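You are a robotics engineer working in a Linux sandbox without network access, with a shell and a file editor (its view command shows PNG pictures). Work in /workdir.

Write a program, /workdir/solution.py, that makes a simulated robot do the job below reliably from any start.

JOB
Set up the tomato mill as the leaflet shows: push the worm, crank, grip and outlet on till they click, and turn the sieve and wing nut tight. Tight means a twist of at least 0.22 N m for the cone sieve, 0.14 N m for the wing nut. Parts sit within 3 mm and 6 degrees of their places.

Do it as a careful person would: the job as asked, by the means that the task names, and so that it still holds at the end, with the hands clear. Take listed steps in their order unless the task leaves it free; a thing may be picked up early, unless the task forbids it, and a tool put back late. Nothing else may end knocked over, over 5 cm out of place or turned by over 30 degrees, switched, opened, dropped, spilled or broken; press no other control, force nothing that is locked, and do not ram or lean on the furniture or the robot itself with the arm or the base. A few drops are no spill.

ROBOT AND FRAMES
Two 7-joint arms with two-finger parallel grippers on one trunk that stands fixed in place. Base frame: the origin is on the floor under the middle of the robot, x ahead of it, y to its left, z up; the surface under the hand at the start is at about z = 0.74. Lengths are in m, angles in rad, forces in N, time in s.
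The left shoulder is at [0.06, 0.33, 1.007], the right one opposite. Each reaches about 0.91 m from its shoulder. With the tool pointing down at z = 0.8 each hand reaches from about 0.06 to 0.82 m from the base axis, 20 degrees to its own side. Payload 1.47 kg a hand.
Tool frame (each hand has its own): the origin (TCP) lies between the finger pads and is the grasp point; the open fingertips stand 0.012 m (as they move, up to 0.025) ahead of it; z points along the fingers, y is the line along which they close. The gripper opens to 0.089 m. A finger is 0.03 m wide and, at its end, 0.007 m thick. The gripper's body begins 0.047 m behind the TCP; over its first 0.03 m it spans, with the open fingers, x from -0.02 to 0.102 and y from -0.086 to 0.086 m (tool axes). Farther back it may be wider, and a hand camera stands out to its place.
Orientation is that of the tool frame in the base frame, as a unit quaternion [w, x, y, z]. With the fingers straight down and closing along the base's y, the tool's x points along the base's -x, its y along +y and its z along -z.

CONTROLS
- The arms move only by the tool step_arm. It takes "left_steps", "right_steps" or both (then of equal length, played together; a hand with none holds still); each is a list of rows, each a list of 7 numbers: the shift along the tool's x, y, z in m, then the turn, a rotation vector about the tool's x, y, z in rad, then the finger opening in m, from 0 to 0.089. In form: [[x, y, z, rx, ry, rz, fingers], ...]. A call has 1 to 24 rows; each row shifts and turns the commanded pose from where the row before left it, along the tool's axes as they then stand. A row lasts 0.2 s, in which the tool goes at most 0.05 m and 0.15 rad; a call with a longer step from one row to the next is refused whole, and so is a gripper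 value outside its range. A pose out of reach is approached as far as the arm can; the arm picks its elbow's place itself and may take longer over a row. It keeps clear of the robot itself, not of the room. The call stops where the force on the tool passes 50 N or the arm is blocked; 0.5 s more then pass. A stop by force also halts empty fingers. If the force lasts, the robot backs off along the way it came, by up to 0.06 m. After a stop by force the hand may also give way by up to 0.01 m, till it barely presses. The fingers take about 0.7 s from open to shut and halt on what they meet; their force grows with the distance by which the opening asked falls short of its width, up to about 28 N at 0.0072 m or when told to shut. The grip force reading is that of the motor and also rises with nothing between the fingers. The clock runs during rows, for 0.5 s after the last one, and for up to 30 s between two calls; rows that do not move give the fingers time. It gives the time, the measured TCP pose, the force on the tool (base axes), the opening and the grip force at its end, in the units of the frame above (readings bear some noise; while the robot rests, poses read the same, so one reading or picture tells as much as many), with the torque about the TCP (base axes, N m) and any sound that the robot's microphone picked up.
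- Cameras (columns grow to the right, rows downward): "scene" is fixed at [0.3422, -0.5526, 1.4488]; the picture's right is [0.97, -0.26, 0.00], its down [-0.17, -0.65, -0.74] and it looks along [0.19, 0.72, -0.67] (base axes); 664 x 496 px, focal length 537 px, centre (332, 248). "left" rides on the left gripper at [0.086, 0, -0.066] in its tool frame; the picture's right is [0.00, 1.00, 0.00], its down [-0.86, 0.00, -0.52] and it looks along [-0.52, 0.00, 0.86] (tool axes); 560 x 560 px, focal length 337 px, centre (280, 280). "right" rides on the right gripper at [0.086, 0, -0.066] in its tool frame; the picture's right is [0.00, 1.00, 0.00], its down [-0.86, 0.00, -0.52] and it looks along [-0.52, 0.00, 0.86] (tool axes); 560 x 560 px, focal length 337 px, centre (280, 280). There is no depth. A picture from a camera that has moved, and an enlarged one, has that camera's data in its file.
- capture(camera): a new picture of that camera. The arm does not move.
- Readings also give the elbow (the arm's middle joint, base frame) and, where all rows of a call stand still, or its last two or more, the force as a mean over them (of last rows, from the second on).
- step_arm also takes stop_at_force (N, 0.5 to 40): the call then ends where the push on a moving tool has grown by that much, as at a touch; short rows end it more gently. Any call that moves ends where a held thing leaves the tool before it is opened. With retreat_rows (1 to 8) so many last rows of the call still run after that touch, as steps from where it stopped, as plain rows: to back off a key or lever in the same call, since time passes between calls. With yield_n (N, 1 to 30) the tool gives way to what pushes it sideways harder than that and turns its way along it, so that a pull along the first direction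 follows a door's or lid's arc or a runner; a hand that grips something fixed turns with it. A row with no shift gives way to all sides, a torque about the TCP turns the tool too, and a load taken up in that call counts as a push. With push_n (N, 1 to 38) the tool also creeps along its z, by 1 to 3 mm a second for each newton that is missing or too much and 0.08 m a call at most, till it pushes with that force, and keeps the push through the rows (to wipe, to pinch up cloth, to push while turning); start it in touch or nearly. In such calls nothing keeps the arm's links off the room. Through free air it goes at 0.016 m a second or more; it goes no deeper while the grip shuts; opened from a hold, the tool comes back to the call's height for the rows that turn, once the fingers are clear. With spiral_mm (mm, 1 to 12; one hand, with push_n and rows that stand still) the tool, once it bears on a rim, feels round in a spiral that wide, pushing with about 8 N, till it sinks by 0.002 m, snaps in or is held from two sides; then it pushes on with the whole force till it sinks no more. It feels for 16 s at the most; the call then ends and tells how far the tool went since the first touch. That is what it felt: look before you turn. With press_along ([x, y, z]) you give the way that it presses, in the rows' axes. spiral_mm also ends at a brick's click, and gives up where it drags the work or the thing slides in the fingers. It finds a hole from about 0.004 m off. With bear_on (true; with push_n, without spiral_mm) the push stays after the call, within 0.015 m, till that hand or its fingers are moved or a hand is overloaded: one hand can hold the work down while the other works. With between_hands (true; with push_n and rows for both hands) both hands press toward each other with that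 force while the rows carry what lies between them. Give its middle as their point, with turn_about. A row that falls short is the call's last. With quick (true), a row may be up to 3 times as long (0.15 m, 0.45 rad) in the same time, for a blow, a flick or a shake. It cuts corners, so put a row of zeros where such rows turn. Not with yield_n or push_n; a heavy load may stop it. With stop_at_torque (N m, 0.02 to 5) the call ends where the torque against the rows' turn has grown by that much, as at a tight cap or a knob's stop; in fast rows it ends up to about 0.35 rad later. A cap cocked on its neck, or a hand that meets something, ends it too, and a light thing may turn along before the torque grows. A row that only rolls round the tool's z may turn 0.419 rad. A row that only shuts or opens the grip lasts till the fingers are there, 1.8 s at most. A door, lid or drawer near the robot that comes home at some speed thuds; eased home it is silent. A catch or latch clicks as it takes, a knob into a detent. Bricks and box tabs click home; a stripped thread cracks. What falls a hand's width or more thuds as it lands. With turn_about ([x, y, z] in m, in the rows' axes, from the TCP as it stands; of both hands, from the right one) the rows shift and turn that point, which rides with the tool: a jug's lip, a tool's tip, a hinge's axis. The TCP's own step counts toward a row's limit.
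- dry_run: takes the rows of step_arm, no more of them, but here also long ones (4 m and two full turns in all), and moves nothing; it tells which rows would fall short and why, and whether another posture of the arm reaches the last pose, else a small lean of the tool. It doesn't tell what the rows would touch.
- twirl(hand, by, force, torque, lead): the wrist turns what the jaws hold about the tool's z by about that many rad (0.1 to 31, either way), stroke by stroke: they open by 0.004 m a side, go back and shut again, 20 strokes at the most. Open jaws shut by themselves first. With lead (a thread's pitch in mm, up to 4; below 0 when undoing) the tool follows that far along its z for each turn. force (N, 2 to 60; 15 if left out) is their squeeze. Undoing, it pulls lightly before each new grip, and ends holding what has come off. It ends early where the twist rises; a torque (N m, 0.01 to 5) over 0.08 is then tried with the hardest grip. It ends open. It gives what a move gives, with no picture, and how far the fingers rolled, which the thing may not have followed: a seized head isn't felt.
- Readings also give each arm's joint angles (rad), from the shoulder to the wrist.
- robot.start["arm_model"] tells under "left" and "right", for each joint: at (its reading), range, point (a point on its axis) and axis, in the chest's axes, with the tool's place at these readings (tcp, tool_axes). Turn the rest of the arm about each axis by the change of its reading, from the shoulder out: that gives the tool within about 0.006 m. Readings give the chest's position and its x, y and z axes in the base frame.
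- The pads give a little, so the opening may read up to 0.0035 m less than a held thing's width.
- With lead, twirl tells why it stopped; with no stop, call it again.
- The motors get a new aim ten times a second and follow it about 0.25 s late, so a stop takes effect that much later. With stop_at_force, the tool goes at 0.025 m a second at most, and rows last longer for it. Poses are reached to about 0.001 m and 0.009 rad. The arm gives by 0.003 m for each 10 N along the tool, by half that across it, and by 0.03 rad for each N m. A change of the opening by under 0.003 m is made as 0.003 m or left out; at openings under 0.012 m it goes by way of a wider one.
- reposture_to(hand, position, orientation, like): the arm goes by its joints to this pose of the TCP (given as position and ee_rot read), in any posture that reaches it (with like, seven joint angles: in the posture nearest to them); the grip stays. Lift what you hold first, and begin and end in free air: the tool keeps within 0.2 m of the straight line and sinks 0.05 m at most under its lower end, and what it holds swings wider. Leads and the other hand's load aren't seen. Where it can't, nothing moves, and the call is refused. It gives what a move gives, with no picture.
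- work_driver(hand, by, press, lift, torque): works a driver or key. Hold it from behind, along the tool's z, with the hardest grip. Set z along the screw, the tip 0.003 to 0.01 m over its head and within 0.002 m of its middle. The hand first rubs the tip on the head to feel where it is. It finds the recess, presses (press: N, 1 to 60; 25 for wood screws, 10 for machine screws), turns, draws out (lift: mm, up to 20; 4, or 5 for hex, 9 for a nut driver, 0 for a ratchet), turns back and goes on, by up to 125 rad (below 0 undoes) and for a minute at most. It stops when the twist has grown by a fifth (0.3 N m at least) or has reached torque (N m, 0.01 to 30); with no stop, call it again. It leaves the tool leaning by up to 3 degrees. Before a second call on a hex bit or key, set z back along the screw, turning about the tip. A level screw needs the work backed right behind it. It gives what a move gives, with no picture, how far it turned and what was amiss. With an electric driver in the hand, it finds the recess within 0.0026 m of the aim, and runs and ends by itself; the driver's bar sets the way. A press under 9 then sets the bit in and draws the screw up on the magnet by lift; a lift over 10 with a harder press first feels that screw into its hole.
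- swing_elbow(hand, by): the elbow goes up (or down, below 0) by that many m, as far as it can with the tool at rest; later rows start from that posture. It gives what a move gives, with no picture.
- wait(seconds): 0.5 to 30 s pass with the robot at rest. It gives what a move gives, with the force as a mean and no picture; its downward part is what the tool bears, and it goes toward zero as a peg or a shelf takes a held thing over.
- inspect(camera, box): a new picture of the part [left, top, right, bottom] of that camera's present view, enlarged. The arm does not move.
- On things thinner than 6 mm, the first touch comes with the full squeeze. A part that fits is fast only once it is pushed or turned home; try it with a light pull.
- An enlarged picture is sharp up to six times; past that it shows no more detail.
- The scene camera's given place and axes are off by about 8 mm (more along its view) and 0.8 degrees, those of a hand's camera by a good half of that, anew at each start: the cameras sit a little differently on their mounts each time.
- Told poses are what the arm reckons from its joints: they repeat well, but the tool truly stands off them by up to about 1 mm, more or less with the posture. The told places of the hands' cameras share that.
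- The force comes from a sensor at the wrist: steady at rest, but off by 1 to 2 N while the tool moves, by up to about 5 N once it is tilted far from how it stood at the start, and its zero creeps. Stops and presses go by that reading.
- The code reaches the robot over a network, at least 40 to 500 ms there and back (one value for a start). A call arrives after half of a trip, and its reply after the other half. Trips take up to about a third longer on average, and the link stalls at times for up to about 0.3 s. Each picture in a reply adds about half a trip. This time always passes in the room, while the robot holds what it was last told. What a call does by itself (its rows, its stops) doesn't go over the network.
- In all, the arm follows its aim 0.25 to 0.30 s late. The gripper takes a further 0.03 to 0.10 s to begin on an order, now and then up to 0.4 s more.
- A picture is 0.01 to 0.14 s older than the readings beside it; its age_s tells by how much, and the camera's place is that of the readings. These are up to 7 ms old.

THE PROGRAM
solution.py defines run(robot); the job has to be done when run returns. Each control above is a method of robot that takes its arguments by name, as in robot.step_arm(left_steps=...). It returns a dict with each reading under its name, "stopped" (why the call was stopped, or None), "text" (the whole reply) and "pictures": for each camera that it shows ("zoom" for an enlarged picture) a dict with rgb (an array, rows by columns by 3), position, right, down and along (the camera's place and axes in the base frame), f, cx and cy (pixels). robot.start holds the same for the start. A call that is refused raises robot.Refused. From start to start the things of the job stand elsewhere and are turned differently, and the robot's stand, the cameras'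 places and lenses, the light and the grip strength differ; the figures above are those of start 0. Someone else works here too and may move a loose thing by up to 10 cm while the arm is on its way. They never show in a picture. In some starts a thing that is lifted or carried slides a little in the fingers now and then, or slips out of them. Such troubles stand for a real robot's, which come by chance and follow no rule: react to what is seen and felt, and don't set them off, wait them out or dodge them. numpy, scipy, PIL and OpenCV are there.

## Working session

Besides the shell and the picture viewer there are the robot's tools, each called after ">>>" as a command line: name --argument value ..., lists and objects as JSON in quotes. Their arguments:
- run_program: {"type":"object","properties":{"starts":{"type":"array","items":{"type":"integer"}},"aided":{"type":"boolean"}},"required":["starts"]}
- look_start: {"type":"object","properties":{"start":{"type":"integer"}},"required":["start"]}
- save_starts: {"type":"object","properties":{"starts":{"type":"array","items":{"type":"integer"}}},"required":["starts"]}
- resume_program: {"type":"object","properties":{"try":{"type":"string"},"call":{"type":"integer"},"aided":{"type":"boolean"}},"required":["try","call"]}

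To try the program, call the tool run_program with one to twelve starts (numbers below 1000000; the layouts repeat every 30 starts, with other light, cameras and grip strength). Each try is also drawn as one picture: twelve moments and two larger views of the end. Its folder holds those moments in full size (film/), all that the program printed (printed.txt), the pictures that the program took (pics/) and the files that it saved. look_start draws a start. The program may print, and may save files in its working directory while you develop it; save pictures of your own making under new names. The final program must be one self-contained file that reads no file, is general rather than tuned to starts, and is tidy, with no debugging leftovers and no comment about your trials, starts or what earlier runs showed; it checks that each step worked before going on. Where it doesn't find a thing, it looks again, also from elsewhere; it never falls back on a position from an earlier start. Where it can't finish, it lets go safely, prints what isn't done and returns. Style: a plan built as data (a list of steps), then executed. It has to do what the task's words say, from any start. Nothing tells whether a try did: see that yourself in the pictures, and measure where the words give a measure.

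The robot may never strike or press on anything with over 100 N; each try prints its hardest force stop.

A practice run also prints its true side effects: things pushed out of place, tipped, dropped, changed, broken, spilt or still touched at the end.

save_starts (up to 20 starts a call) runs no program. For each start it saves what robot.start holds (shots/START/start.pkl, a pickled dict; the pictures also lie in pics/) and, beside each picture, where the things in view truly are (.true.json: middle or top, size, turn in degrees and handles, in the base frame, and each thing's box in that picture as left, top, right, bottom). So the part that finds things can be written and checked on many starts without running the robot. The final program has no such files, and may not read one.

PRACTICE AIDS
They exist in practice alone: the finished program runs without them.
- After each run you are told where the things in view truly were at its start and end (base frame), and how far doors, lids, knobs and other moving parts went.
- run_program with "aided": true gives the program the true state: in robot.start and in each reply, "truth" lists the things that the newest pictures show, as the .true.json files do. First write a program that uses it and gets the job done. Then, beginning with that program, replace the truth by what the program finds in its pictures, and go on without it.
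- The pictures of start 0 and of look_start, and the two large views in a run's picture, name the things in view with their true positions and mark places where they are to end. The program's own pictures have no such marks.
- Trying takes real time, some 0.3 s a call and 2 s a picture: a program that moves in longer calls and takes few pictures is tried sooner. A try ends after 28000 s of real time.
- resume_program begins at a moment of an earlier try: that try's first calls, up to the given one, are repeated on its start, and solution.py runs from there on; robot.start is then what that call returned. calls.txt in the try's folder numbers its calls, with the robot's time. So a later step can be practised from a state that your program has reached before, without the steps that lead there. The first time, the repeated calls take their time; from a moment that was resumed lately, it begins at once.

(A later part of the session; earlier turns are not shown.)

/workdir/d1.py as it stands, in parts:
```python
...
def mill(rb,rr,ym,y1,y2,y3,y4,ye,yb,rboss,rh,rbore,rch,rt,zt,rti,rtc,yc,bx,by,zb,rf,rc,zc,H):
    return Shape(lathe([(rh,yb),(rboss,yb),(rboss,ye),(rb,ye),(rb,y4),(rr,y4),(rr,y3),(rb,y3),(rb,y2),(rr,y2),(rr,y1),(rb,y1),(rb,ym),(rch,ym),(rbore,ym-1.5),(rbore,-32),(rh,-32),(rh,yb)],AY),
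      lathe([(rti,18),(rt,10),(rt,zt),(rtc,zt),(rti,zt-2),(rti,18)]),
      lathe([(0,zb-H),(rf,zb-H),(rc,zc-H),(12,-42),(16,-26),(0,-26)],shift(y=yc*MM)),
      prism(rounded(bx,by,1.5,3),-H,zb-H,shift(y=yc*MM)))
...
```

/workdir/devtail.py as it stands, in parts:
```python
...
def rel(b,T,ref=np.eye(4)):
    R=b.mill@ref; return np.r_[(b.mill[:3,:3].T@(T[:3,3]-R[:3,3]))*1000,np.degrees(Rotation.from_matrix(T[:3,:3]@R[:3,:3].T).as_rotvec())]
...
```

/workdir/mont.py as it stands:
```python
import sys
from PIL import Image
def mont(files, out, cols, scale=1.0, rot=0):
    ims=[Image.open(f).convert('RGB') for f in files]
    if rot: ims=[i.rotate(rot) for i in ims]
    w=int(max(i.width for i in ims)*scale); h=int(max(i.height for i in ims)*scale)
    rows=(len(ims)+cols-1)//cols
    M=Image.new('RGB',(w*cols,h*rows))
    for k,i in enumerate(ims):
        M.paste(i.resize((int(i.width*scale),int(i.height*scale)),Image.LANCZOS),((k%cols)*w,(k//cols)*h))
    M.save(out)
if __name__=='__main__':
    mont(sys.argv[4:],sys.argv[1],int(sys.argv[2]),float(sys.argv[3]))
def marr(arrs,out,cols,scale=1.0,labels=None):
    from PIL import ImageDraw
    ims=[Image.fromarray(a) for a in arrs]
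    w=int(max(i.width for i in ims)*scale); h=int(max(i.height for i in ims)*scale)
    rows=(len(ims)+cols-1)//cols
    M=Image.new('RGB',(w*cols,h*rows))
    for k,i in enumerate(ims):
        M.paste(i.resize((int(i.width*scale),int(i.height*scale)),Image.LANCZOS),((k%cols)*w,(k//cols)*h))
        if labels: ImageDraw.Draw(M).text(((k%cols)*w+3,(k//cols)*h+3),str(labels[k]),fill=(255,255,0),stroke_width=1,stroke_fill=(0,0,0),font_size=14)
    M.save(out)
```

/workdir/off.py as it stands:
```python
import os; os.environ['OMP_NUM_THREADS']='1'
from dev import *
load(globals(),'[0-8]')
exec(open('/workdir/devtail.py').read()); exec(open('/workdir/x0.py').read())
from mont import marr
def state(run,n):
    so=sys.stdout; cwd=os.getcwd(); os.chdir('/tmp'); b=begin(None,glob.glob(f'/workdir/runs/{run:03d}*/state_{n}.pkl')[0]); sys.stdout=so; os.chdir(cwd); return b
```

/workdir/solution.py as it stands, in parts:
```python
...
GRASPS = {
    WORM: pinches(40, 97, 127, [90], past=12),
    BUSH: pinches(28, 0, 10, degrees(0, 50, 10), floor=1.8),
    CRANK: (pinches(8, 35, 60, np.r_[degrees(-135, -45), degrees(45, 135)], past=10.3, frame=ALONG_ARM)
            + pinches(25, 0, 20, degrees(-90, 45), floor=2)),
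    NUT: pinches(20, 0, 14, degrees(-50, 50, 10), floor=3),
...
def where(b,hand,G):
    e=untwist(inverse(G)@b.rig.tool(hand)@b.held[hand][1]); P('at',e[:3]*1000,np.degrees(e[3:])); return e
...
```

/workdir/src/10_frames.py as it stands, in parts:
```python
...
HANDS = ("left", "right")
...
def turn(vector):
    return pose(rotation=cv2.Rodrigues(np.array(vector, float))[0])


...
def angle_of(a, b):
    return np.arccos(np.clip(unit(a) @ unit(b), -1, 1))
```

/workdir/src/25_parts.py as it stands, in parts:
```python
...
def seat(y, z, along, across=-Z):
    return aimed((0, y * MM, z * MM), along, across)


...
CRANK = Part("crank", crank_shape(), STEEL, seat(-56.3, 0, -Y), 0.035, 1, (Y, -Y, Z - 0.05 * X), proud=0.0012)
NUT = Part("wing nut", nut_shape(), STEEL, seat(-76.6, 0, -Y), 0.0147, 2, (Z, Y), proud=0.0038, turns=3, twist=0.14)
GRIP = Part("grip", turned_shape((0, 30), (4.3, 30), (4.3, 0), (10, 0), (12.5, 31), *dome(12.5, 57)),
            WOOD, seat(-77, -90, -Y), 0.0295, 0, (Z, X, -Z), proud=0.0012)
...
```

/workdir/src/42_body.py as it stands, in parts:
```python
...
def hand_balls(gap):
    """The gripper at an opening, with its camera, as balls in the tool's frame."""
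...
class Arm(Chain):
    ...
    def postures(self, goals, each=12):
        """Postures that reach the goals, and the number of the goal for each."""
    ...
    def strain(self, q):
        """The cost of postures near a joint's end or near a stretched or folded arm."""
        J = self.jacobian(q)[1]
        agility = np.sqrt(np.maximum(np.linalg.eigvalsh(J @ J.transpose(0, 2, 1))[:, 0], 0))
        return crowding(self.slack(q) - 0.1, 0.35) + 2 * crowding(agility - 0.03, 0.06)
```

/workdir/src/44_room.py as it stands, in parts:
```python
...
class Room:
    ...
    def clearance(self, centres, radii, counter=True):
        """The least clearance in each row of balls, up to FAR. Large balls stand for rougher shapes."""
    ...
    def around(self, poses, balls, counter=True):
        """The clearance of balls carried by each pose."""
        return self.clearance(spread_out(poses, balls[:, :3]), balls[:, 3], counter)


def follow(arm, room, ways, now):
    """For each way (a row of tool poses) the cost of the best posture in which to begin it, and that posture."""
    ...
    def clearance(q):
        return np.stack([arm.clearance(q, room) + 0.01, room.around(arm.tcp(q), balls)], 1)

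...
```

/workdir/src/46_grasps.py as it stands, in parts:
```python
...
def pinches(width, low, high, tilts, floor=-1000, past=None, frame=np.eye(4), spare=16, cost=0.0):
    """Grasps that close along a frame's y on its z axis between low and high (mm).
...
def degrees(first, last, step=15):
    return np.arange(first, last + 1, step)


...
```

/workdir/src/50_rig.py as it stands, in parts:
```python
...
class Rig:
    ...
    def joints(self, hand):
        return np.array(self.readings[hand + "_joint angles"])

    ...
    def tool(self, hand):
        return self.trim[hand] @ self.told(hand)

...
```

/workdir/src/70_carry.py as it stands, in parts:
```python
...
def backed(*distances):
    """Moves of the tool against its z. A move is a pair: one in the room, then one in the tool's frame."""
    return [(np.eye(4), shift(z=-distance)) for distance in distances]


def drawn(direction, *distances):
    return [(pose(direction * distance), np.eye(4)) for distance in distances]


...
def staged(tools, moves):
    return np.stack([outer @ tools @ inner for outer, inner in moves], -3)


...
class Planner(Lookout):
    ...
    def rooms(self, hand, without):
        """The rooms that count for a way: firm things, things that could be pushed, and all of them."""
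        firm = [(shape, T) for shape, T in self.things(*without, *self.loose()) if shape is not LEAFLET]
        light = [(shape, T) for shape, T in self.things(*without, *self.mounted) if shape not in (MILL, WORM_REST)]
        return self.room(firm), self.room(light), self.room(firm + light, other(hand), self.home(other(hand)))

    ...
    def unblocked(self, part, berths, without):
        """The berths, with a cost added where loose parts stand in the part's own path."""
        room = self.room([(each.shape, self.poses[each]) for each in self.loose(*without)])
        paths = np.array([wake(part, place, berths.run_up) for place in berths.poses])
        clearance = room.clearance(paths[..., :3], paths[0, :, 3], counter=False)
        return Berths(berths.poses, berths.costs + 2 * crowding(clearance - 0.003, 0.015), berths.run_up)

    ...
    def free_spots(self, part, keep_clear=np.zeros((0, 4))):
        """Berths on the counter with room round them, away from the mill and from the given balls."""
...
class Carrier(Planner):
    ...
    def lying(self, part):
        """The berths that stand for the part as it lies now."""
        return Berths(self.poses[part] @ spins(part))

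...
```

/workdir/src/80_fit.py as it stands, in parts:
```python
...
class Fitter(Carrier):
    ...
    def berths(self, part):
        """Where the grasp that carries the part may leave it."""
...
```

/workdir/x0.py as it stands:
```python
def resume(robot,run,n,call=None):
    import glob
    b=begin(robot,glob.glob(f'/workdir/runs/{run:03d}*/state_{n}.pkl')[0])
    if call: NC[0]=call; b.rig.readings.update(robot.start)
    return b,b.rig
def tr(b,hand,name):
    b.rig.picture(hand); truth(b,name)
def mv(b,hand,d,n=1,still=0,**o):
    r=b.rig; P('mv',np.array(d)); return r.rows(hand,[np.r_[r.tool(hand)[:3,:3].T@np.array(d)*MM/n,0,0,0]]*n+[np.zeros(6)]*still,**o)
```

```bash
cd /workdir && cat src/80_fit.py; cat devtail.py t9.py e2.py
```

```text
# ---------------------------------------------------------------- fitting parts

STROKE = np.radians(60)     # how far the hand turns a threaded part at a time
HARDEST_PUSH = 32
TIGHT_ENOUGH = 1.5          # times the twist that is asked


def roll_of(T):
    return np.arctan2(T[1, 0], T[0, 0])


class Fitter(Carrier):
    """Puts parts on the mill, makes them fast and checks them."""

    def seat_of(self, part):
        if part is GRIP:
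            return self.poses[CRANK] @ inverse(CRANK.seat) @ GRIP.seat
        return self.mill @ part.seat

    def berths(self, part):
        """Where the grasp that carries the part may leave it."""
        seat, short = self.seat_of(part), 0.056 if part is WORM else part.proud
        turns, costs = spins(part), 0.0
        if part in (CRANK, NUT):
            angles = np.radians(degrees(-90, 90) if part is CRANK else np.r_[degrees(40, 65, 5), degrees(220, 245, 5)])
            turns, costs = np.array([turn(Z * angle) for angle in angles]), 0.2 * np.abs(angles) * (part is CRANK)
        return Berths(seat @ shift(z=short) @ turns, costs, seat[:3, 2] * (part.travel + AHEAD - short))

    def put_on(self, part):
        """Fetches the part and leads it on to the mill, or to its place on the counter."""
        rig, berths = self.rig, self.berths(part)
        hand = self.holder(part) or self.fetch(part, berths)
        place = self.line_up(hand, berths)
        if place is None:
            self.put_down(hand, self.free_spots(part))
            raise Setback(f"the {part.name} sat badly in the fingers")
        outside, rig.clicked = rig.tool(hand), False
        if not self.slide(hand, place, -place[:3, 2], 0.002, feel=part.travel > 0):
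            rig.glide(hand, pose(place[:3, 2] * AHEAD) @ outside, pace=0.005)
            raise Setback(f"the {part.name} would not go on")
        self.mounted.append(part)

    def release(self, part):
        """Lets go of a part that is on the mill, and sees where it has come to rest."""
        hand = self.holder(part)
        if hand:
            self.let_go(hand)
            if part is CRANK:
                self.rig.call("wait", seconds=5)
        self.see_on_mill(part)

    def see_on_mill(self, part):
        """Measures a part that should be on the mill, from a second place if need be."""
        rig, seat = self.rig, self.seat_of(part)
        last = inverse(seat) @ self.poses[part]
        height, roll = max(last[2, 3], 0) * (part.travel > 0), 0 if part is CRANK else roll_of(last)
        guess = seat @ shift(z=height) @ turn(Z * roll)
        middle = apply(guess, part.shape.middle)
        hand = min(HANDS, key=lambda hand: np.linalg.norm(rig.tool(hand)[:3, 3] - middle))
        spread = np.r_[np.full(3, 0.0015), 0.02 + 0.15 * np.abs(seat[:3, 2]) * (part.sides > 0 or part is WORM)]
        rolls = {NUT: np.arange(6) * np.pi / 6, CRANK: (0, -0.06, 0.06)}.get(part, [0])
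        for azimuths in ((), (150, 180, 210), (120, 240)):
            if azimuths:
                self.look_from(hand, viewpoints(middle, 0.22, azimuths, (30, 45)))
            view = rig.picture(hand, middle, part.shape.radius + 0.015) if self.in_sight(hand, part, guess) > 0.2 else None
            fits = [settle([view], part.shape, guess @ shift(z=out) @ turn(Z * angle), spread, (3, 2, 1, 0.6),
                           self.things(part), 300)
                    for angle in rolls for out in ((0, 0.005) if part.travel else [0]) if view]
            T, support = max(fits, key=lambda entry: entry[1], default=(None, 0))
            if support > 0.35:
                self.poses[part] = T
                return
        self.mounted.remove(part)
        raise Setback(f"the {part.name} is not where it was put")

    def misfit(self, part):
        """How far a part is from its seat: sideways, along its axis, and by what angle."""
        off = inverse(self.seat_of(part)) @ self.poses[part]
        roll = np.arcsin(abs(off[1, 0])) if part in (CRANK, DISH) else 0
        return np.hypot(*off[:2, 3]), off[2, 3], max(roll, angle_of(off[:3, 2], Z))

    def lead_on(self, part):
        """Takes a new hold of a part that is on the mill, and leads it to its seat."""
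        self.release(part)
        rig, T, seat = self.rig, self.poses[part], self.seat_of(part) @ shift(z=part.proud)
        off = inverse(seat) @ T
        moves = backed(HOVER, 0) + drawn(-seat[:3, 2], off[2, 3])
        way, = self.make_room(part, lambda without: [self.best_way(LEADING[part], self.lying(part), moves, (part, *without))])
        if not np.isfinite(way.cost):
            raise Setback(f"no hand can get at the {part.name}")
        self.begin(way)
        self.seize(part, way, T)
        self.look_at_load(way.hand)
        place = seat @ turn(Z * roll_of(off) * (part is not CRANK))
        rig.glide(way.hand, place @ shift(z=off[2, 3]) @ inverse(self.held[way.hand][1]), pace=0.002, spin=0.02)
        if not self.slide(way.hand, place, -seat[:3, 2], 0.002):
            raise Setback(f"the {part.name} would not go on")

    def hang(self, part):
        """Lets the crank hang, and turns it till it points straight down."""
        for _ in range(3):
            self.release(part)
            if abs(roll_of(inverse(self.seat_of(part)) @ self.poses[part])) < np.radians(1.3):
                return
            self.lead_on(part)
        self.release(part)

    def push_till_click(self, hand, direction):
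        """Pushes harder by degrees till a click is heard or the hand slides on, then eases off."""
        rig, start = self.rig, self.rig.tool(hand)[:3, 3]
        for force in range(8, HARDEST_PUSH + 1, 4):
            if rig.clicked or (rig.tool(hand)[:3, 3] - start) @ direction > 0.009:
                break
            rig.push(hand, direction, force, 7, yield_n=2)
        rig.push(hand, direction, 1, 10, yield_n=2)

    def click(self, part):
        """Pushes the part home with the hand that holds it, or else with the fingertips on its end."""
        rig, hand, outward = self.rig, self.holder(part), self.seat_of(part)[:3, 2]
        if hand:
            self.push_till_click(hand, -outward)
            self.release(part)
        if not rig.clicked:
            around = Berths(self.poses[part] @ spins(BUSH))
            way, = self.make_room(part, lambda without: [
                self.best_way(PRESSING[part], around, drawn(outward, 0.025, 0), (part, WORM, *without))])
            if not np.isfinite(way.cost):
                raise Setback(f"no hand can press on the {part.name}")
            self.begin(way)
            rig.arrive(way.hand, pose(outward * 0.018) @ way.tools[1])
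            rig.glide(way.hand, pose(-outward * (self.misfit(part)[1] + 0.005)) @ way.tools[1], pace=0.002, stop_at_force=5)
            self.push_till_click(way.hand, -outward)
            rig.glide(way.hand, pose(outward * 0.028) @ rig.tool(way.hand), pace=0.007)
        if not rig.clicked:
            raise Setback(f"the {part.name} did not click")
        self.poses[part] = self.poses[part] @ shift(z=-self.misfit(part)[1])

    def tighten(self, part):
        """Turns the part down its thread, stroke by stroke, till it bears well over the twist that is asked."""
        self.release(part)
        rig, seat = self.rig, self.seat_of(part)
        T = seat @ shift(z=part.proud / 2) @ turn(Z * roll_of(inverse(seat) @ self.poses[part]))
        starts = [T @ spin @ turn(Z * lead) for spin in spins(part) for lead in (-0.2, 0, 0.13, 0.3)[not part.sides:][:2 + part.sides]]
        forth = screwed(T, *np.linspace(0, STROKE, 5))
        # The fingers can't grip across the wings, so after a stroke one of them flicks the near wing on.
        flick = [(forth[-1][0], shift(0, aside, -0.0175)) for aside in (0, 0.045, 0)] * (part is NUT)
        way, = self.make_room(part, lambda without: [
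            self.best_way(TURNING[part], Berths(np.array(starts)), backed(HOVER) + forth + flick, (part, WORM, *without))])
        if not np.isfinite(way.cost):
            raise Setback(f"no hand can turn the {part.name}")
        hand, arc = way.hand, way.tools[1:6]
        self.begin(way)
        self.reach_in(hand, arc[0])
        due = int(part.turns * 2 * np.pi / (np.pi if flick else STROKE))
        for stroke in range(2 * due + 3):
            rig.grip(hand, 0)
            ahead = staged(rig.tool(hand), forth[1:])
            rig.glide(hand, *ahead, spin=0.09 if stroke < due - 1 else 0.022, stop_at_torque=TIGHT_ENOUGH * part.twist + 0.1)
            borne, turned = rig.twisting(hand, T), apart(rig.tool(hand), arc[0])[1]
            across_wings = rig.gap(hand) > way.grasp.width + 0.012
            rig.grip(hand, way.grasp.opening)
            tight = borne - rig.twisting(hand, T) > TIGHT_ENOUGH * part.twist
            if flick and not tight and not across_wings and turned > 0.9 * STROKE:
                rig.glide(hand, way.tools[6])
                rig.glide(hand, way.tools[7], pace=0.005, stop_at_force=12)
                rig.glide(hand, way.tools[8], arc[-1])
            rig.glide(hand, *arc[int(min(turned / STROKE, 0.99) * 4)::-1], spin=0.14)
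            if tight:
                break
        rig.glide(hand, way.tools[0])
        self.poses[part] = seat
        if not tight:
            raise Setback(f"the {part.name} did not come tight")

    def check(self, part):
        """Lets go of the part and makes sure that it sits in its place."""
        self.release(part)
        sideways, along, angle = self.misfit(part)
        if np.hypot(sideways, along) > (2.5 if part.travel else 1.5) * MM or angle > np.radians(4):
            if not part.travel:
                self.mounted.remove(part)
            raise Setback(f"the {part.name} is {np.hypot(sideways, along) / MM:.1f} mm and "
                          f"{np.degrees(angle):.0f} degrees off its place")
        seat = self.seat_of(part)
        self.poses[part] = seat @ turn(Z * roll_of(inverse(seat) @ self.poses[part]))


# ======== development harness
import sys,pickle,time,traceback,types
from PIL import Image
NC=[0]; T00=time.time()
def P(*a): print(f'[{NC[0]:3d}]',*a)
_call=Rig.call
def _logged(self,control,**kw):
    t=time.time()
    try: r=_call(self,control,**kw)
    except Setback as e: NC[0]+=1; P('REFUSED',e); raise
    NC[0]+=1
    if VERB and control not in('capture','inspect'):
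        h=kw.get('hand') or next((h for h in HANDS if h+'_steps' in kw),None) or getattr(self,'_h','left'); self._h=h
        o={k:v for k,v in kw.items() if k not in('hand','position','orientation','like','left_steps','right_steps')}
        extra=''
        if 'like' in kw: extra='dq %.2f'%np.abs(self.joints(h)-kw['like']).max()
        snd=[l for l in r['text'].split('\n') if not l.startswith(('t:','left_','right_','chest','truth'))]
        print(f'    {NC[0]} t={r["t"]} {control} {h[0]} {o or ""} p={(self.tool(h)[:3,3]-ORG)*1000} F={self.force(h)} M={self.torque(h)} g={self.gap(h)*1000:.1f}/{r[h+"_gripper_force"]} {extra} {"STOP" if r["stopped"] else ""} {" | ".join(snd)[:700]}')
    return r
Rig.call=_logged
_pic=Rig.picture; META=[]
def _pic2(self,hand,*a,**k):
    v=_pic(self,hand,*a,**k)
    if v is not None:
        META.append(dict(n=NC[0],hand=hand,eye=dict(v.eye.__dict__),gap=v.gap,told=v.told,f=v.f,centre=v.centre)); pickle.dump(META,open('meta.pkl','wb')); self.last=v
    return v
Rig.picture=_pic2
VERB=True; ORG=np.zeros(3)
def draw(v,shape,T,im=None,things=(),n=400):
    im=v.rgb.copy() if im is None else im
    s=Sight(v,shape,lambda x:inverse(v.camera)@T,v.cover(things),n); _,px,n,c=s.trace(0); su=s.support(0)
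    for p,k in zip(px,su): cv2.circle(im,tuple(np.round(p*16).astype(int).tolist()),10,(0,255,0) if k>0.4 else (0,80,255),-1,cv2.LINE_AA,4)
    return im
def saveim(im,name): Image.fromarray(im).save(f'{NC[0]:03d}_{name}.jpg',quality=88)
BYNAME={p.name:p for p in PARTS}
def snapshot(b,tag):
    shapes={id(v):k for k,v in globals().items() if isinstance(v,Shape)}
    r=b.rig
    pickle.dump(dict(n=NC[0],start=START[0],eyes={h:e.__dict__ for h,e in r.eyes.items()},asked=r.asked,trim=r.trim,readings={k:v for k,v in r.readings.items() if k!='pictures'},mill=b.mill,fixtures=[(shapes[id(s)],T) for s,T in b.fixtures],poses={p.name:T for p,T in b.poses.items()},held={h:(v[0].name,)+tuple(v[1:]) for h,v in b.held.items()},mounted=[p.name for p in getattr(b,'mounted',[])],homes=b.homes,clicked=r.clicked),open(f'state_{NC[0]}.pkl','wb')); P('SNAPSHOT',tag,f'real {time.time()-T00:.0f}s cpu {time.process_time():.0f}s')
START=[None]
def begin(robot,state=None,cls=None):
    sys.stdout=open('log.txt','w',buffering=1); np.set_printoptions(precision=2,suppress=True,linewidth=220)
    cls=cls or globals().get('Fitter',Lookout)
    if state is None:
        START[0]={k:v for k,v in robot.start.items()}; return cls(Rig(robot))
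    S=pickle.load(open(state,'rb')); START[0]=S['start']; NC[0]=S['n']
    rig=Rig(types.SimpleNamespace(start=S['start'])); rig.robot=robot; [rig.eyes[h].__dict__.update(S['eyes'][h]) for h in HANDS]; rig.asked,rig.trim=S['asked'],S['trim']; rig.readings=S['readings']
    b=cls(rig); b.mill=S['mill']; b.fixtures=[(globals()[k],T) for k,T in S['fixtures']]; b.poses={BYNAME[k]:T for k,T in S['poses'].items()}; b.held={h:(BYNAME[v[0]],)+v[1:] for h,v in S['held'].items()}; b.mounted=[BYNAME[k] for k in S['mounted']]
    ORG[:]=b.mill[:3,3]; b.floor=TABLE; b.homes=S.get('homes',{}); rig.clicked=S.get('clicked',False)
    return b
def rel(b,T,ref=np.eye(4)):
    R=b.mill@ref; return np.r_[(b.mill[:3,:3].T@(T[:3,3]-R[:3,3]))*1000,np.degrees(Rotation.from_matrix(T[:3,:3]@R[:3,:3].T).as_rotvec())]
_cl=Lookout.close_look
def _cl2(self,hand,part,guess):
    s,T=_cl(self,hand,part,guess); r=self.rig
    P('close_look',hand,part.name,round(float(s),2),(apply(T,part.shape.middle))*1000,'moved',np.array(apart(T,guess))*(1000,57.3))
    if 'zoom' in r.readings['pictures']: saveim(draw(View(r.readings['pictures']['zoom'],r.eyes[hand],r.gap(hand)),part.shape,T,things=self.things(part)),'look_'+part.name.replace(' ',''))
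    return s,T
Lookout.close_look=_cl2
def truth(b,name):
    for t in (b.rig.readings.get('truth') or {}).get('things',[]) if isinstance(b.rig.readings.get('truth'),dict) else b.rig.readings.get('truth') or []:
        if t['name'].endswith(name): P('TRUTH',t['name'],(np.array(t['centre'])-ORG)*1000,'yaw',t['yaw'],'tilt',t['tilt'],{k:v for k,v in t.items() if k not in('name','centre','size','yaw','tilt','foot_top_z','box')})
def shot(b,hand,name,point=None,radius=None):
    v=b.rig.picture(hand,point,radius)
    if v is not None: saveim(v.rgb,name)
    return v
def scene(b,name,p=(0,0,0),r=0.12):
    c=START[0]['pictures']['scene']; d=apply(b.mill,p)-c['position']; z=d@c['along']; u,v=c['cx']+c['f']*(d@c['right'])/z,c['cy']+c['f']*(d@c['down'])/z; h=r*c['f']/z
    saveim(b.rig.call('inspect',camera='scene',box=[int(u-h),int(v-h*.75),int(u+h),int(v+h*.75)])['pictures']['zoom']['rgb'],name); META.append(None)
_ll=Carrier.look_at_load
def _ll2(self,hand,*a,**k):
    part,T0=self.held[hand]; s=_ll(self,hand,*a,**k); v=self.rig.last
    if hand in self.held:
        T=self.held[hand][1]; P('load',part.name,s,'change in tool',untwist(T@inverse(T0))*np.repeat((1000,57.3),3),'middle',(apply(v.tool@T,part.shape.middle)-ORG)*1000)
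        saveim(draw(v,part.shape,v.tool@T),'load_'+part.name.replace(' ','')); truth(self,part.name)
    return s
Carrier.look_at_load=_ll2

def _desc(a):
    if isinstance(a,Part): return a.name
    if isinstance(a,Way): return 'Way(inf)' if not np.isfinite(a.cost) else 'Way(%.2f %s w%.0f tilt%.0f at %s z %s)'%(a.cost,a.hand,a.grasp.width*1000,np.degrees(angle_of(-a.grasp.tool[:3,2],Z)),np.round((a.place[:3,3]-ORG)*1000),a.tools[0][:3,2])
    if isinstance(a,(tuple,list)): return '('+' '.join(map(_desc,a))+')'
    if isinstance(a,(str,bool,np.bool_)) or a is None: return str(a)
    return '.'
def _trace(cls,name,enter=True):
    f=getattr(cls,name)
    def g(self,*a,**k):
        t=time.process_time()
        if enter: P('>',name,_desc(a)[:80])
        out=f(self,*a,**k)
        if not enter or out is not None: P('<',name,_desc(a)[:60],_desc(out),'cpu %.1f'%(time.process_time()-t))
        return out
    setattr(cls,name,g)
for _n in 'set_aside pick put_down line_up slide put_on lead_on hang click tighten check search'.split(): _trace(Fitter,_n)
for _n in 'handling best_way glance'.split(): _trace(Fitter,_n,False)
_som=Fitter.see_on_mill
def _som2(self,part):
    try: _som(self,part)
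    finally:
        v=self.rig.last; T=self.poses[part]; s=Sight(v,part.shape,lambda x:inverse(v.camera)@T,v.cover(self.things(part)),300).support(0); off=inverse(self.seat_of(part))@T
        P('on mill',part.name,'%.2f'%(s.sum()/(len(s)+10)),len(s),off[:3,3]*1000,'tilt %.1f roll %.1f'%(np.degrees(angle_of(off[:3,2],Z)),np.degrees(roll_of(off))),'middle',(apply(T,part.shape.middle)-ORG)*1000); truth(self,part.name)
        saveim(draw(v,part.shape,T,things=self.things(part)),'on_'+part.name.replace(' ',''))
Fitter.see_on_mill=_som2
_tw=Rig.twisting
def _tw2(self,h,T):
    t=_tw(self,h,T); P('twist %.3f'%t); return t
Rig.twisting=_tw2
from off import *
b=state(32,353); r=b.rig
b.poses[NUT]=b.mill@NUT.seat@turn(Z*np.radians(234))
for h in HANDS: print(b.home(h), r.arms[h].tcp(b.home(h))[0])
for part in (GRIP,SIEVE,OUTLET,HOPPER,PUSHER,CUP,DISH):
    w=b.handling(part,b.lying(part),b.berths(part))
    if part is GRIP:
        b.handling(part,b.lying(part),b.berths(part),b.loose(part))
        sp=b.free_spots(part); print((sp.poses[::12,:3,3]-ORG)*1000,sp.costs[::12])
        on=b.handling(part,sp,b.berths(part)); b.handling(part,b.lying(part),Berths(on[0].place @ spins(part), 0.0, sp.run_up))
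    b.poses[part]=b.seat_of(part); b.mounted.append(part)
def run(robot):
    b=begin(robot); b.survey(); P(untwist(b.mill)*1000,[(untwist(inverse(CAMERA)@e.mount)*1000,e.offset*1000) for e in b.rig.eyes.values()]); snapshot(b,'surveyed')
```

```bash
cd /workdir && ls runs/032_start0 | head -20; ls runs/032_start0/film | head -20; cat dev.py; time python t9.py 2>&1 | tail -30
```

```text
348_seen.jpg
362_seen.jpg
371_seen.jpg
380_seen.jpg
389_seen.jpg
392_seen.jpg
calls.txt
film
film.png
log.txt
meta.pkl
pics
printed.txt
solution.py
state_353.pkl
00_438s.png
01_464s.png
02_491s.png
03_491s.png
04_518s.png
05_549s.png
06_578s.png
07_610s.png
08_642s.png
09_642s.png
10_679s.png
11_692s.png
import sys,glob,pickle,json,time,os
def load(ns,*pats):
    for p in pats:
        for f in sorted(glob.glob(f'/workdir/src/{p}*.py')): exec(compile(open(f).read(),f,'exec'),ns)
[-0.25 -0.51  0.18  1.97  0.11  1.67  2.61] [[-0.9   0.44  0.01  0.38]
 [ 0.44  0.9  -0.02  0.32]
 [-0.02 -0.01 -1.    1.16]
 [ 0.    0.    0.    1.  ]]
[-0.03 -0.63  0.07  2.04  0.21  1.6   2.28] [[-0.6  -0.79  0.12  0.36]
 [-0.77  0.61  0.17 -0.26]
 [-0.21  0.02 -0.98  1.17]
 [ 0.    0.    0.    1.  ]]
[353] < handling (grip . .) (Way(inf) Way(inf)) cpu 0.5
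[353] < handling (grip . . (hopper outlet cup pusher sieve dish)) (Way(inf) Way(inf)) cpu 0.4
[[-210.    -20.   -130.02]
 [-150.     20.   -130.02]
 [-250.    -80.   -130.02]
 [  50.    400.   -130.02]
 [ -70.    400.   -130.02]
 [-250.   -180.   -130.02]] [0.06 0.4  0.55 0.63 0.66 0.69]
[353] < handling (grip . .) (Way(inf) Way(inf)) cpu 0.3
Traceback (most recent call last):
  File "/workdir/t9.py", line 10, in <module>
    on=b.handling(part,sp,b.berths(part)); b.handling(part,b.lying(part),Berths(on[0].place @ spins(part), 0.0, sp.run_up))
                                                                                ~~~~~~~~~~~~^~~~~~~~~~~~~
ValueError: matmul: Input operand 0 does not have enough dimensions (has 0, gufunc core with signature (n?,k),(k,m?)->(n?,m?) requires 1)
real	0m3.725s
user	0m2.202s
sys	0m1.525s
```

View /workdir/start0/pics/000_scene.png

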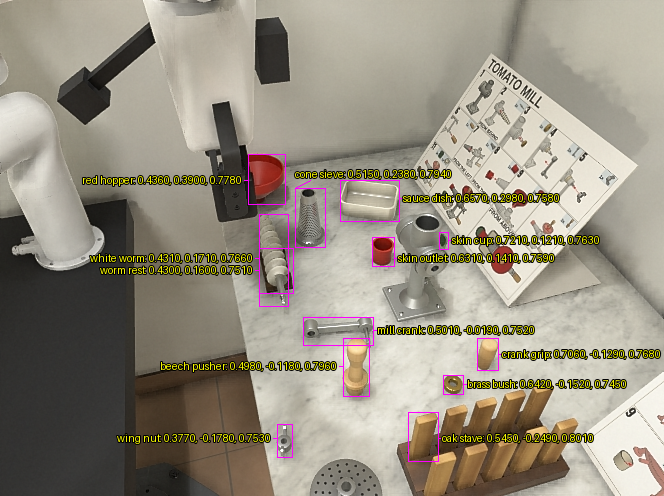

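```bash
cd /workdir && cat > t11.py <<'E'
from off import *
np.set_printoptions(precision=2,suppress=True,linewidth=200)
b=state(32,353); r=b.rig
b.poses[NUT]=b.mill@NUT.seat@turn(Z*np.radians(234))
print([p.name for p in b.mounted],b.held, rel(b,b.poses[CRANK],CRANK.seat))
be=b.berths(GRIP); print(be.run_up,(be.poses[0,:3,3]-ORG)*1000)
ub=b.unblocked(GRIP,be,(GRIP,)); print(ub.costs)
for hand in HANDS:
  firm,light,whole=b.rooms(hand,(GRIP,))
  for g in GRASPS[GRIP]:
    tools=staged(be.poses@g.tool,drawn(be.run_up,1,.5)+backed(0,.03,.06)); balls=hand_balls(g.opening)
    ok=tools[:,:,2,2].max(1)<0.25
    c=firm.around(tools,balls).min(1); l=light.around(tools,balls,counter=False).min(1)
    reach,q=follow(r.arms[hand],whole,tools,r.joints(hand))
    k=np.argmax(np.where(ok,c,-1)); fe=np.isfinite(reach)
    print(hand,'tilt %.0f'%np.degrees(angle_of(-g.tool[:3,2],Z)),g.tool[:3,3]*1000,'best clr %.1f'%(c[k]*1000),tools[k,0,:3,2],'reachable',fe.sum(),'clr there',c[fe]*1000,l[fe]*1000)
E
python t11.py
```

```text
['worm', 'bush', 'crank', 'wing nut'] {} [0. 0. 0. 0. 0. 0.]
[-0.   -0.04  0.  ] [ -0.07 -78.2  -90.  ]
[0. 0. 0. 0. 0. 0. 0. 0. 0. 0. 0. 0. 0. 0. 0. 0. 0. 0. 0. 0. 0. 0. 0. 0.]
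left tilt 0 [ 0.    0.   53.85] best clr -41.6 [ 0.  1. -0.] reachable 0 clr there [] []
left tilt 0 [ 0.    0.   53.85] best clr -41.6 [ 0.  1. -0.] reachable 0 clr there [] []
left tilt 15 [ 3.33  0.   53.41] best clr -41.6 [-0.25  0.97  0.07] reachable 0 clr there [] []
left tilt 15 [ 3.33  0.   53.41] best clr -41.6 [-0.25  0.97  0.07] reachable 0 clr there [] []
left tilt 30 [ 6.42  0.   52.13] best clr -41.6 [-0.5   0.87 -0.  ] reachable 0 clr there [] []
left tilt 30 [ 6.42  0.   52.13] best clr -41.6 [-0.5   0.87 -0.  ] reachable 0 clr there [] []
left tilt 45 [ 9.09  0.   50.09] best clr -23.6 [ 0.    0.71 -0.71] reachable 0 clr there [] []
left tilt 45 [ 9.09  0.   50.09] best clr -22.8 [ 0.    0.71 -0.71] reachable 0 clr there [] []
left tilt 60 [11.13  0.   47.42] best clr -23.6 [-0.84  0.5  -0.22] reachable 0 clr there [] []
left tilt 60 [11.13  0.   47.42] best clr -8.1 [ 0.    0.5  -0.87] reachable 0 clr there [] []
left tilt 75 [12.41  0.   44.33] best clr -23.6 [-0.93  0.26 -0.25] reachable 2 clr there [-23.6 -23.6] [-23.6 -23.6]
left tilt 75 [12.41  0.   44.33] best clr 12.7 [-0.48  0.26 -0.84] reachable 2 clr there [12.41 11.94] [15.73 -6.06]
left tilt 90 [12.85  0.   41.  ] best clr -7.6 [-0.87  0.   -0.5 ] reachable 3 clr there [-15.94 -11.38  -9.04] [-3.69 -8.48 -9.04]
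left tilt 90 [12.85  0.   41.  ] best clr 7.0 [-0.87  0.   -0.5 ] reachable 3 clr there [-21.19 -11.38   5.41] [40.   16.43 -8.58]
left tilt 45 [16.93  0.   50.09] best clr -23.6 [-0.68  0.71 -0.18] reachable 0 clr there [] []
left tilt 45 [16.93  0.   50.09] best clr -16.4 [ 0.    0.71 -0.71] reachable 0 clr there [] []
left tilt 60 [17.76  0.   47.42] best clr -23.6 [-0.84  0.5  -0.22] reachable 0 clr there [] []
left tilt 60 [17.76  0.   47.42] best clr -5.0 [ 0.    0.5  -0.87] reachable 0 clr there [] []
left tilt 75 [16.94  0.   44.33] best clr -23.6 [-0.93  0.26 -0.25] reachable 2 clr there [-23.6 -23.6] [-23.6 -23.6]
left tilt 75 [16.94  0.   44.33] best clr 15.0 [-0.68  0.26 -0.68] reachable 2 clr there [12.64 14.52] [14.71 -7.41]
left tilt 90 [14.55  0.   41.  ] best clr -6.9 [-0.87  0.   -0.5 ] reachable 3 clr there [-15.61 -11.06  -9.04] [-2.53 -8.01 -9.04]
left tilt 90 [14.55  0.   41.  ] best clr 7.9 [-0.87  0.   -0.5 ] reachable 3 clr there [-23.26 -11.06   5.41] [40.   16.21 -8.69]
left tilt 105 [16.94  0.   37.67] best clr 4.3 [ 0.84 -0.26 -0.48] reachable 4 clr there [-24.51 -27.98 -25.16  -8.8 ] [34.67 31.97 25.08 -5.93]
left tilt 105 [16.94  0.   37.67] best clr 4.3 [ 0.84 -0.26 -0.48] reachable 4 clr there [-24.51 -27.98 -25.16  -8.8 ] [40.   40.   27.5  -5.93]
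right tilt 0 [ 0.    0.   53.85] best clr -41.6 [ 0.  1. -0.] reachable 0 clr there [] []
right tilt 0 [ 0.    0.   53.85] best clr -41.6 [ 0.  1. -0.] reachable 0 clr there [] []
right tilt 15 [ 3.33  0.   53.41] best clr -41.6 [-0.25  0.97  0.07] reachable 0 clr there [] []
right tilt 15 [ 3.33  0.   53.41] best clr -41.6 [-0.25  0.97  0.07] reachable 0 clr there [] []
right tilt 30 [ 6.42  0.   52.13] best clr -41.6 [-0.5   0.87 -0.  ] reachable 0 clr there [] []
right tilt 30 [ 6.42  0.   52.13] best clr -41.6 [-0.5   0.87 -0.  ] reachable 0 clr there [] []
right tilt 45 [ 9.09  0.   50.09] best clr -23.6 [ 0.    0.71 -0.71] reachable 0 clr there [] []
right tilt 45 [ 9.09  0.   50.09] best clr -22.8 [ 0.    0.71 -0.71] reachable 0 clr there [] []
right tilt 60 [11.13  0.   47.42] best clr -23.6 [-0.84  0.5  -0.22] reachable 3 clr there [-23.6 -23.6 -23.6] [-23.6 -23.6 -23.6]
right tilt 60 [11.13  0.   47.42] best clr -8.1 [ 0.    0.5  -0.87] reachable 3 clr there [ -8.11 -10.41 -10.43] [ -8.11 -10.41 -10.43]
right tilt 75 [12.41  0.   44.33] best clr -23.6 [-0.93  0.26 -0.25] reachable 5 clr there [-23.6 -23.6 -23.6 -23.6 -23.6] [-23.6 -23.6 -23.6 -23.6 -23.6]
right tilt 75 [12.41  0.   44.33] best clr 12.7 [-0.48  0.26 -0.84] reachable 5 clr there [ -1.61 -12.51  -9.32  12.41  11.94] [19.23 20.48 19.29 15.73 -6.06]
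right tilt 90 [12.85  0.   41.  ] best clr -7.6 [-0.87  0.   -0.5 ] reachable 4 clr there [-12.47 -15.94 -11.38  -9.04] [-1.37 -3.69 -8.48 -9.04]
right tilt 90 [12.85  0.   41.  ] best clr 7.0 [-0.87  0.   -0.5 ] reachable 4 clr there [-22.78 -21.19 -11.38   5.41] [40.   40.   16.43 -8.58]
right tilt 45 [16.93  0.   50.09] best clr -23.6 [-0.68  0.71 -0.18] reachable 1 clr there [-23.6] [-23.6]
right tilt 45 [16.93  0.   50.09] best clr -16.4 [ 0.    0.71 -0.71] reachable 1 clr there [-16.4] [-16.4]
right tilt 60 [17.76  0.   47.42] best clr -23.6 [-0.84  0.5  -0.22] reachable 3 clr there [-23.6 -23.6 -23.6] [-23.6 -23.6 -23.6]
right tilt 60 [17.76  0.   47.42] best clr -5.0 [ 0.    0.5  -0.87] reachable 3 clr there [ -4.99  -7.2  -10.42] [ -4.99  -7.2  -10.42]
right tilt 75 [16.94  0.   44.33] best clr -23.6 [-0.93  0.26 -0.25] reachable 5 clr there [-23.6 -23.6 -23.6 -23.6 -23.6] [-23.6 -23.6 -23.6 -23.6 -23.6]
right tilt 75 [16.94  0.   44.33] best clr 15.0 [-0.68  0.26 -0.68] reachable 5 clr there [ 2.08 -7.91 -3.91 12.64 14.52] [20.21 21.96 20.27 14.71 -7.41]
right tilt 90 [14.55  0.   41.  ] best clr -6.9 [-0.87  0.   -0.5 ] reachable 4 clr there [-11.94 -15.61 -11.06  -9.04] [-0.06 -2.53 -8.01 -9.04]
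right tilt 90 [14.55  0.   41.  ] best clr 7.9 [-0.87  0.   -0.5 ] reachable 4 clr there [-23.08 -23.26 -11.06   5.41] [40.   40.   16.21 -8.69]
right tilt 105 [16.94  0.   37.67] best clr 4.3 [ 0.84 -0.26 -0.48] reachable 4 clr there [-24.51 -27.98 -25.16  -8.8 ] [34.67 31.97 25.08 -5.93]
right tilt 105 [16.94  0.   37.67] best clr 4.3 [ 0.84 -0.26 -0.48] reachable 4 clr there [-24.51 -27.98 -25.16  -8.8 ] [40.   40.   27.5  -5.93]
```

```bash
cd /workdir && cat > t11.py <<'E'
from off import *
np.set_printoptions(precision=2,suppress=True,linewidth=200)
b=state(32,353); r=b.rig
b.poses[NUT]=b.mill@NUT.seat@turn(Z*np.radians(234))
sp=b.free_spots(GRIP)
for name,be in (('lying',b.lying(GRIP)),('spots',sp)):
 for hand in HANDS:
  firm,light,whole=b.rooms(hand,(GRIP,))
  for g in pinches(25,31,51,(65,70,75))[1::2]:
    tools=staged(be.poses@g.tool,backed(.06,.03,0)+drawn(Z,.04)); balls=hand_balls(g.opening)
    c=firm.around(tools,balls).min(1); l=light.around(tools,balls,counter=False).min(1)
    reach,q=follow(r.arms[hand],whole,tools,r.joints(hand))
    qq,w=r.arms[hand].postures(tools[:,2]); cl=r.arms[hand].clearance(qq,whole); st=r.arms[hand].strain(qq)
    fe=np.isfinite(reach)
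    print(name,hand,'tilt %.0f'%np.degrees(angle_of(-g.tool[:3,2],Z)),'best clr %.1f'%(c.max()*1000),'ik',len(set(w)),'clear',len(set(w[cl>0])),'maxcl %.1f'%(cl.max(initial=-1)*1000),'strain',len(set(w[(cl>0)&np.isfinite(st)])),'reachable',fe.sum(),'clr there',c[fe]*1000,l[fe]*1000,reach[fe])
E
python t11.py
```

```text
lying left tilt 65 best clr -20.5 ik 8 clear 2 maxcl 13.1 strain 2 reachable 2 clr there [-28.2  -20.52] [23.87 -0.4 ] [1.4  2.45]
lying left tilt 70 best clr -31.0 ik 8 clear 1 maxcl 19.5 strain 1 reachable 1 clr there [-31.04] [21.06] [1.35]
lying left tilt 75 best clr -41.2 ik 8 clear 1 maxcl 26.4 strain 1 reachable 1 clr there [-41.19] [21.27] [1.72]
lying right tilt 65 best clr -20.5 ik 12 clear 1 maxcl 13.1 strain 1 reachable 1 clr there [-28.2] [23.87] [1.1]
lying right tilt 70 best clr -31.0 ik 12 clear 1 maxcl 19.5 strain 1 reachable 1 clr there [-31.04] [21.06] [0.98]
lying right tilt 75 best clr -41.2 ik 11 clear 1 maxcl 26.4 strain 1 reachable 1 clr there [-41.19] [21.27] [0.84]
spots left tilt 65 best clr -20.5 ik 47 clear 31 maxcl 35.0 strain 31 reachable 29 clr there [-20.81 -20.46 -20.46 -20.46 -20.46 -20.46 -20.46 -20.61 -20.46 -20.46 -20.46 -20.46 -20.46 -20.46 -20.46 -20.46 -20.46 -20.46 -20.46 -20.46 -20.46 -20.46 -20.46 -20.46 -20.46 -20.46 -20.46 -20.46 -20.46] [ 24.42  40.    40.    40.    40.    22.36  15.64  37.33  40.    40.    40.    -0.19  40.    40.    40.    40.    40.    40.    40.     6.03   3.58 -22.   -10.16 -23.18  -9.97  13.09  31.26  25.83  19.62] [1.33 0.49 0.93 0.43 0.31 0.38 1.4  0.41 0.92 0.45 0.32 1.05 0.61 0.3  0.91 0.58 0.47 1.76 0.95 2.73 2.02 1.3  2.25 2.37 0.28 0.36 0.88 0.52 1.26]
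spots left tilt 70 best clr -31.0 ik 44 clear 24 maxcl 35.0 strain 24 reachable 23 clr there [-30.97 -30.97 -30.97 -30.97 -30.97 -30.97 -30.97 -30.97 -30.97 -30.97 -30.97 -30.97 -30.97 -30.97 -30.97 -30.97 -30.97 -30.97 -30.97 -30.97 -30.97 -30.97 -30.97] [ 12.15  40.    40.    40.    40.    21.76  13.35  36.09  40.    40.    40.    -2.53  40.    40.    40.    40.    40.    32.53 -10.96  13.9   32.27  25.85  19.53] [2.21 0.5  0.93 0.44 0.32 0.41 1.41 0.48 1.15 0.46 0.33 0.96 0.33 0.88 0.58 0.43 1.62 1.48 0.67 0.38 1.33 0.56 0.87]
spots left tilt 75 best clr -41.1 ik 45 clear 24 maxcl 34.8 strain 24 reachable 21 clr there [-41.12 -41.12 -41.12 -41.12 -41.12 -41.12 -41.12 -41.12 -41.12 -41.12 -41.12 -41.12 -41.12 -41.12 -41.12 -41.12 -41.12 -41.12 -41.12 -41.12 -41.12] [ 40.    40.    40.    40.    21.49   8.33  34.2   40.    40.    40.    -1.68  40.    40.    40.    40.    40.    24.59 -11.05  14.66  25.84  19.44] [0.49 0.85 0.44 0.34 0.5  1.83 1.12 1.19 0.51 0.34 0.88 0.93 0.78 0.58 0.39 2.36 3.28 0.89 0.41 0.64 1.4 ]
spots right tilt 65 best clr -20.5 ik 41 clear 30 maxcl 35.0 strain 30 reachable 26 clr there [-20.46 -20.46 -20.46 -20.46 -20.46 -20.46 -20.61 -20.46 -20.46 -20.46 -20.46 -20.46 -20.46 -20.46 -20.46 -20.46 -20.46 -23.6  -20.46 -20.46 -20.46 -20.46 -20.46 -20.46 -20.46 -23.6 ] [ 40.    40.    40.    40.    22.36 -16.85  37.33  40.    40.    40.    -0.19  40.    40.    40.    40.    40.    40.   -23.6  -32.01  -9.97  13.09  31.26  25.83  19.62   6.08 -23.6 ] [0.41 0.33 0.33 0.77 1.19 2.09 1.27 0.34 0.33 0.69 1.29 0.69 0.36 0.34 0.45 1.18 1.56 0.61 1.79 0.64 0.37 0.33 0.32 1.47 1.71 0.63]
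spots right tilt 70 best clr -31.0 ik 40 clear 29 maxcl 35.0 strain 28 reachable 26 clr there [-30.97 -30.97 -30.97 -30.97 -30.97 -30.97 -30.97 -30.97 -30.97 -30.97 -30.97 -30.97 -30.97 -30.97 -30.97 -30.97 -30.97 -30.97 -30.97 -30.97 -30.97 -30.97 -30.97 -30.97 -30.97 -30.97] [ 40.    40.    40.    40.    21.76 -15.23  36.09  40.    40.    40.    -2.53  40.    40.    40.    40.    40.    32.53 -23.6  -28.3  -10.96  13.9   32.27  25.85  19.53   2.88 -23.6 ] [0.43 0.35 0.35 0.81 1.19 1.81 2.06 0.36 0.35 0.93 1.7  1.16 0.38 0.35 0.45 1.41 1.34 1.39 1.83 1.42 0.39 0.34 0.32 0.77 1.34 1.18]
spots right tilt 75 best clr -41.1 ik 37 clear 25 maxcl 34.9 strain 25 reachable 22 clr there [-41.12 -41.12 -41.12 -41.12 -41.12 -41.12 -41.12 -41.12 -41.12 -41.12 -41.12 -41.12 -41.12 -41.12 -41.12 -41.12 -41.12 -41.12 -41.12 -41.12 -41.12 -41.12] [ 40.    40.    40.    40.    21.49 -15.49  40.    40.    40.    -1.68  40.    40.    40.    40.    40.    24.59 -11.05  14.66  32.89  25.84  19.44  -0.54] [0.48 0.36 0.37 0.75 1.14 1.79 0.39 0.38 0.91 1.64 2.15 0.4  0.37 0.37 1.05 1.42 2.5  0.43 0.35 0.34 1.03 1.08]
```

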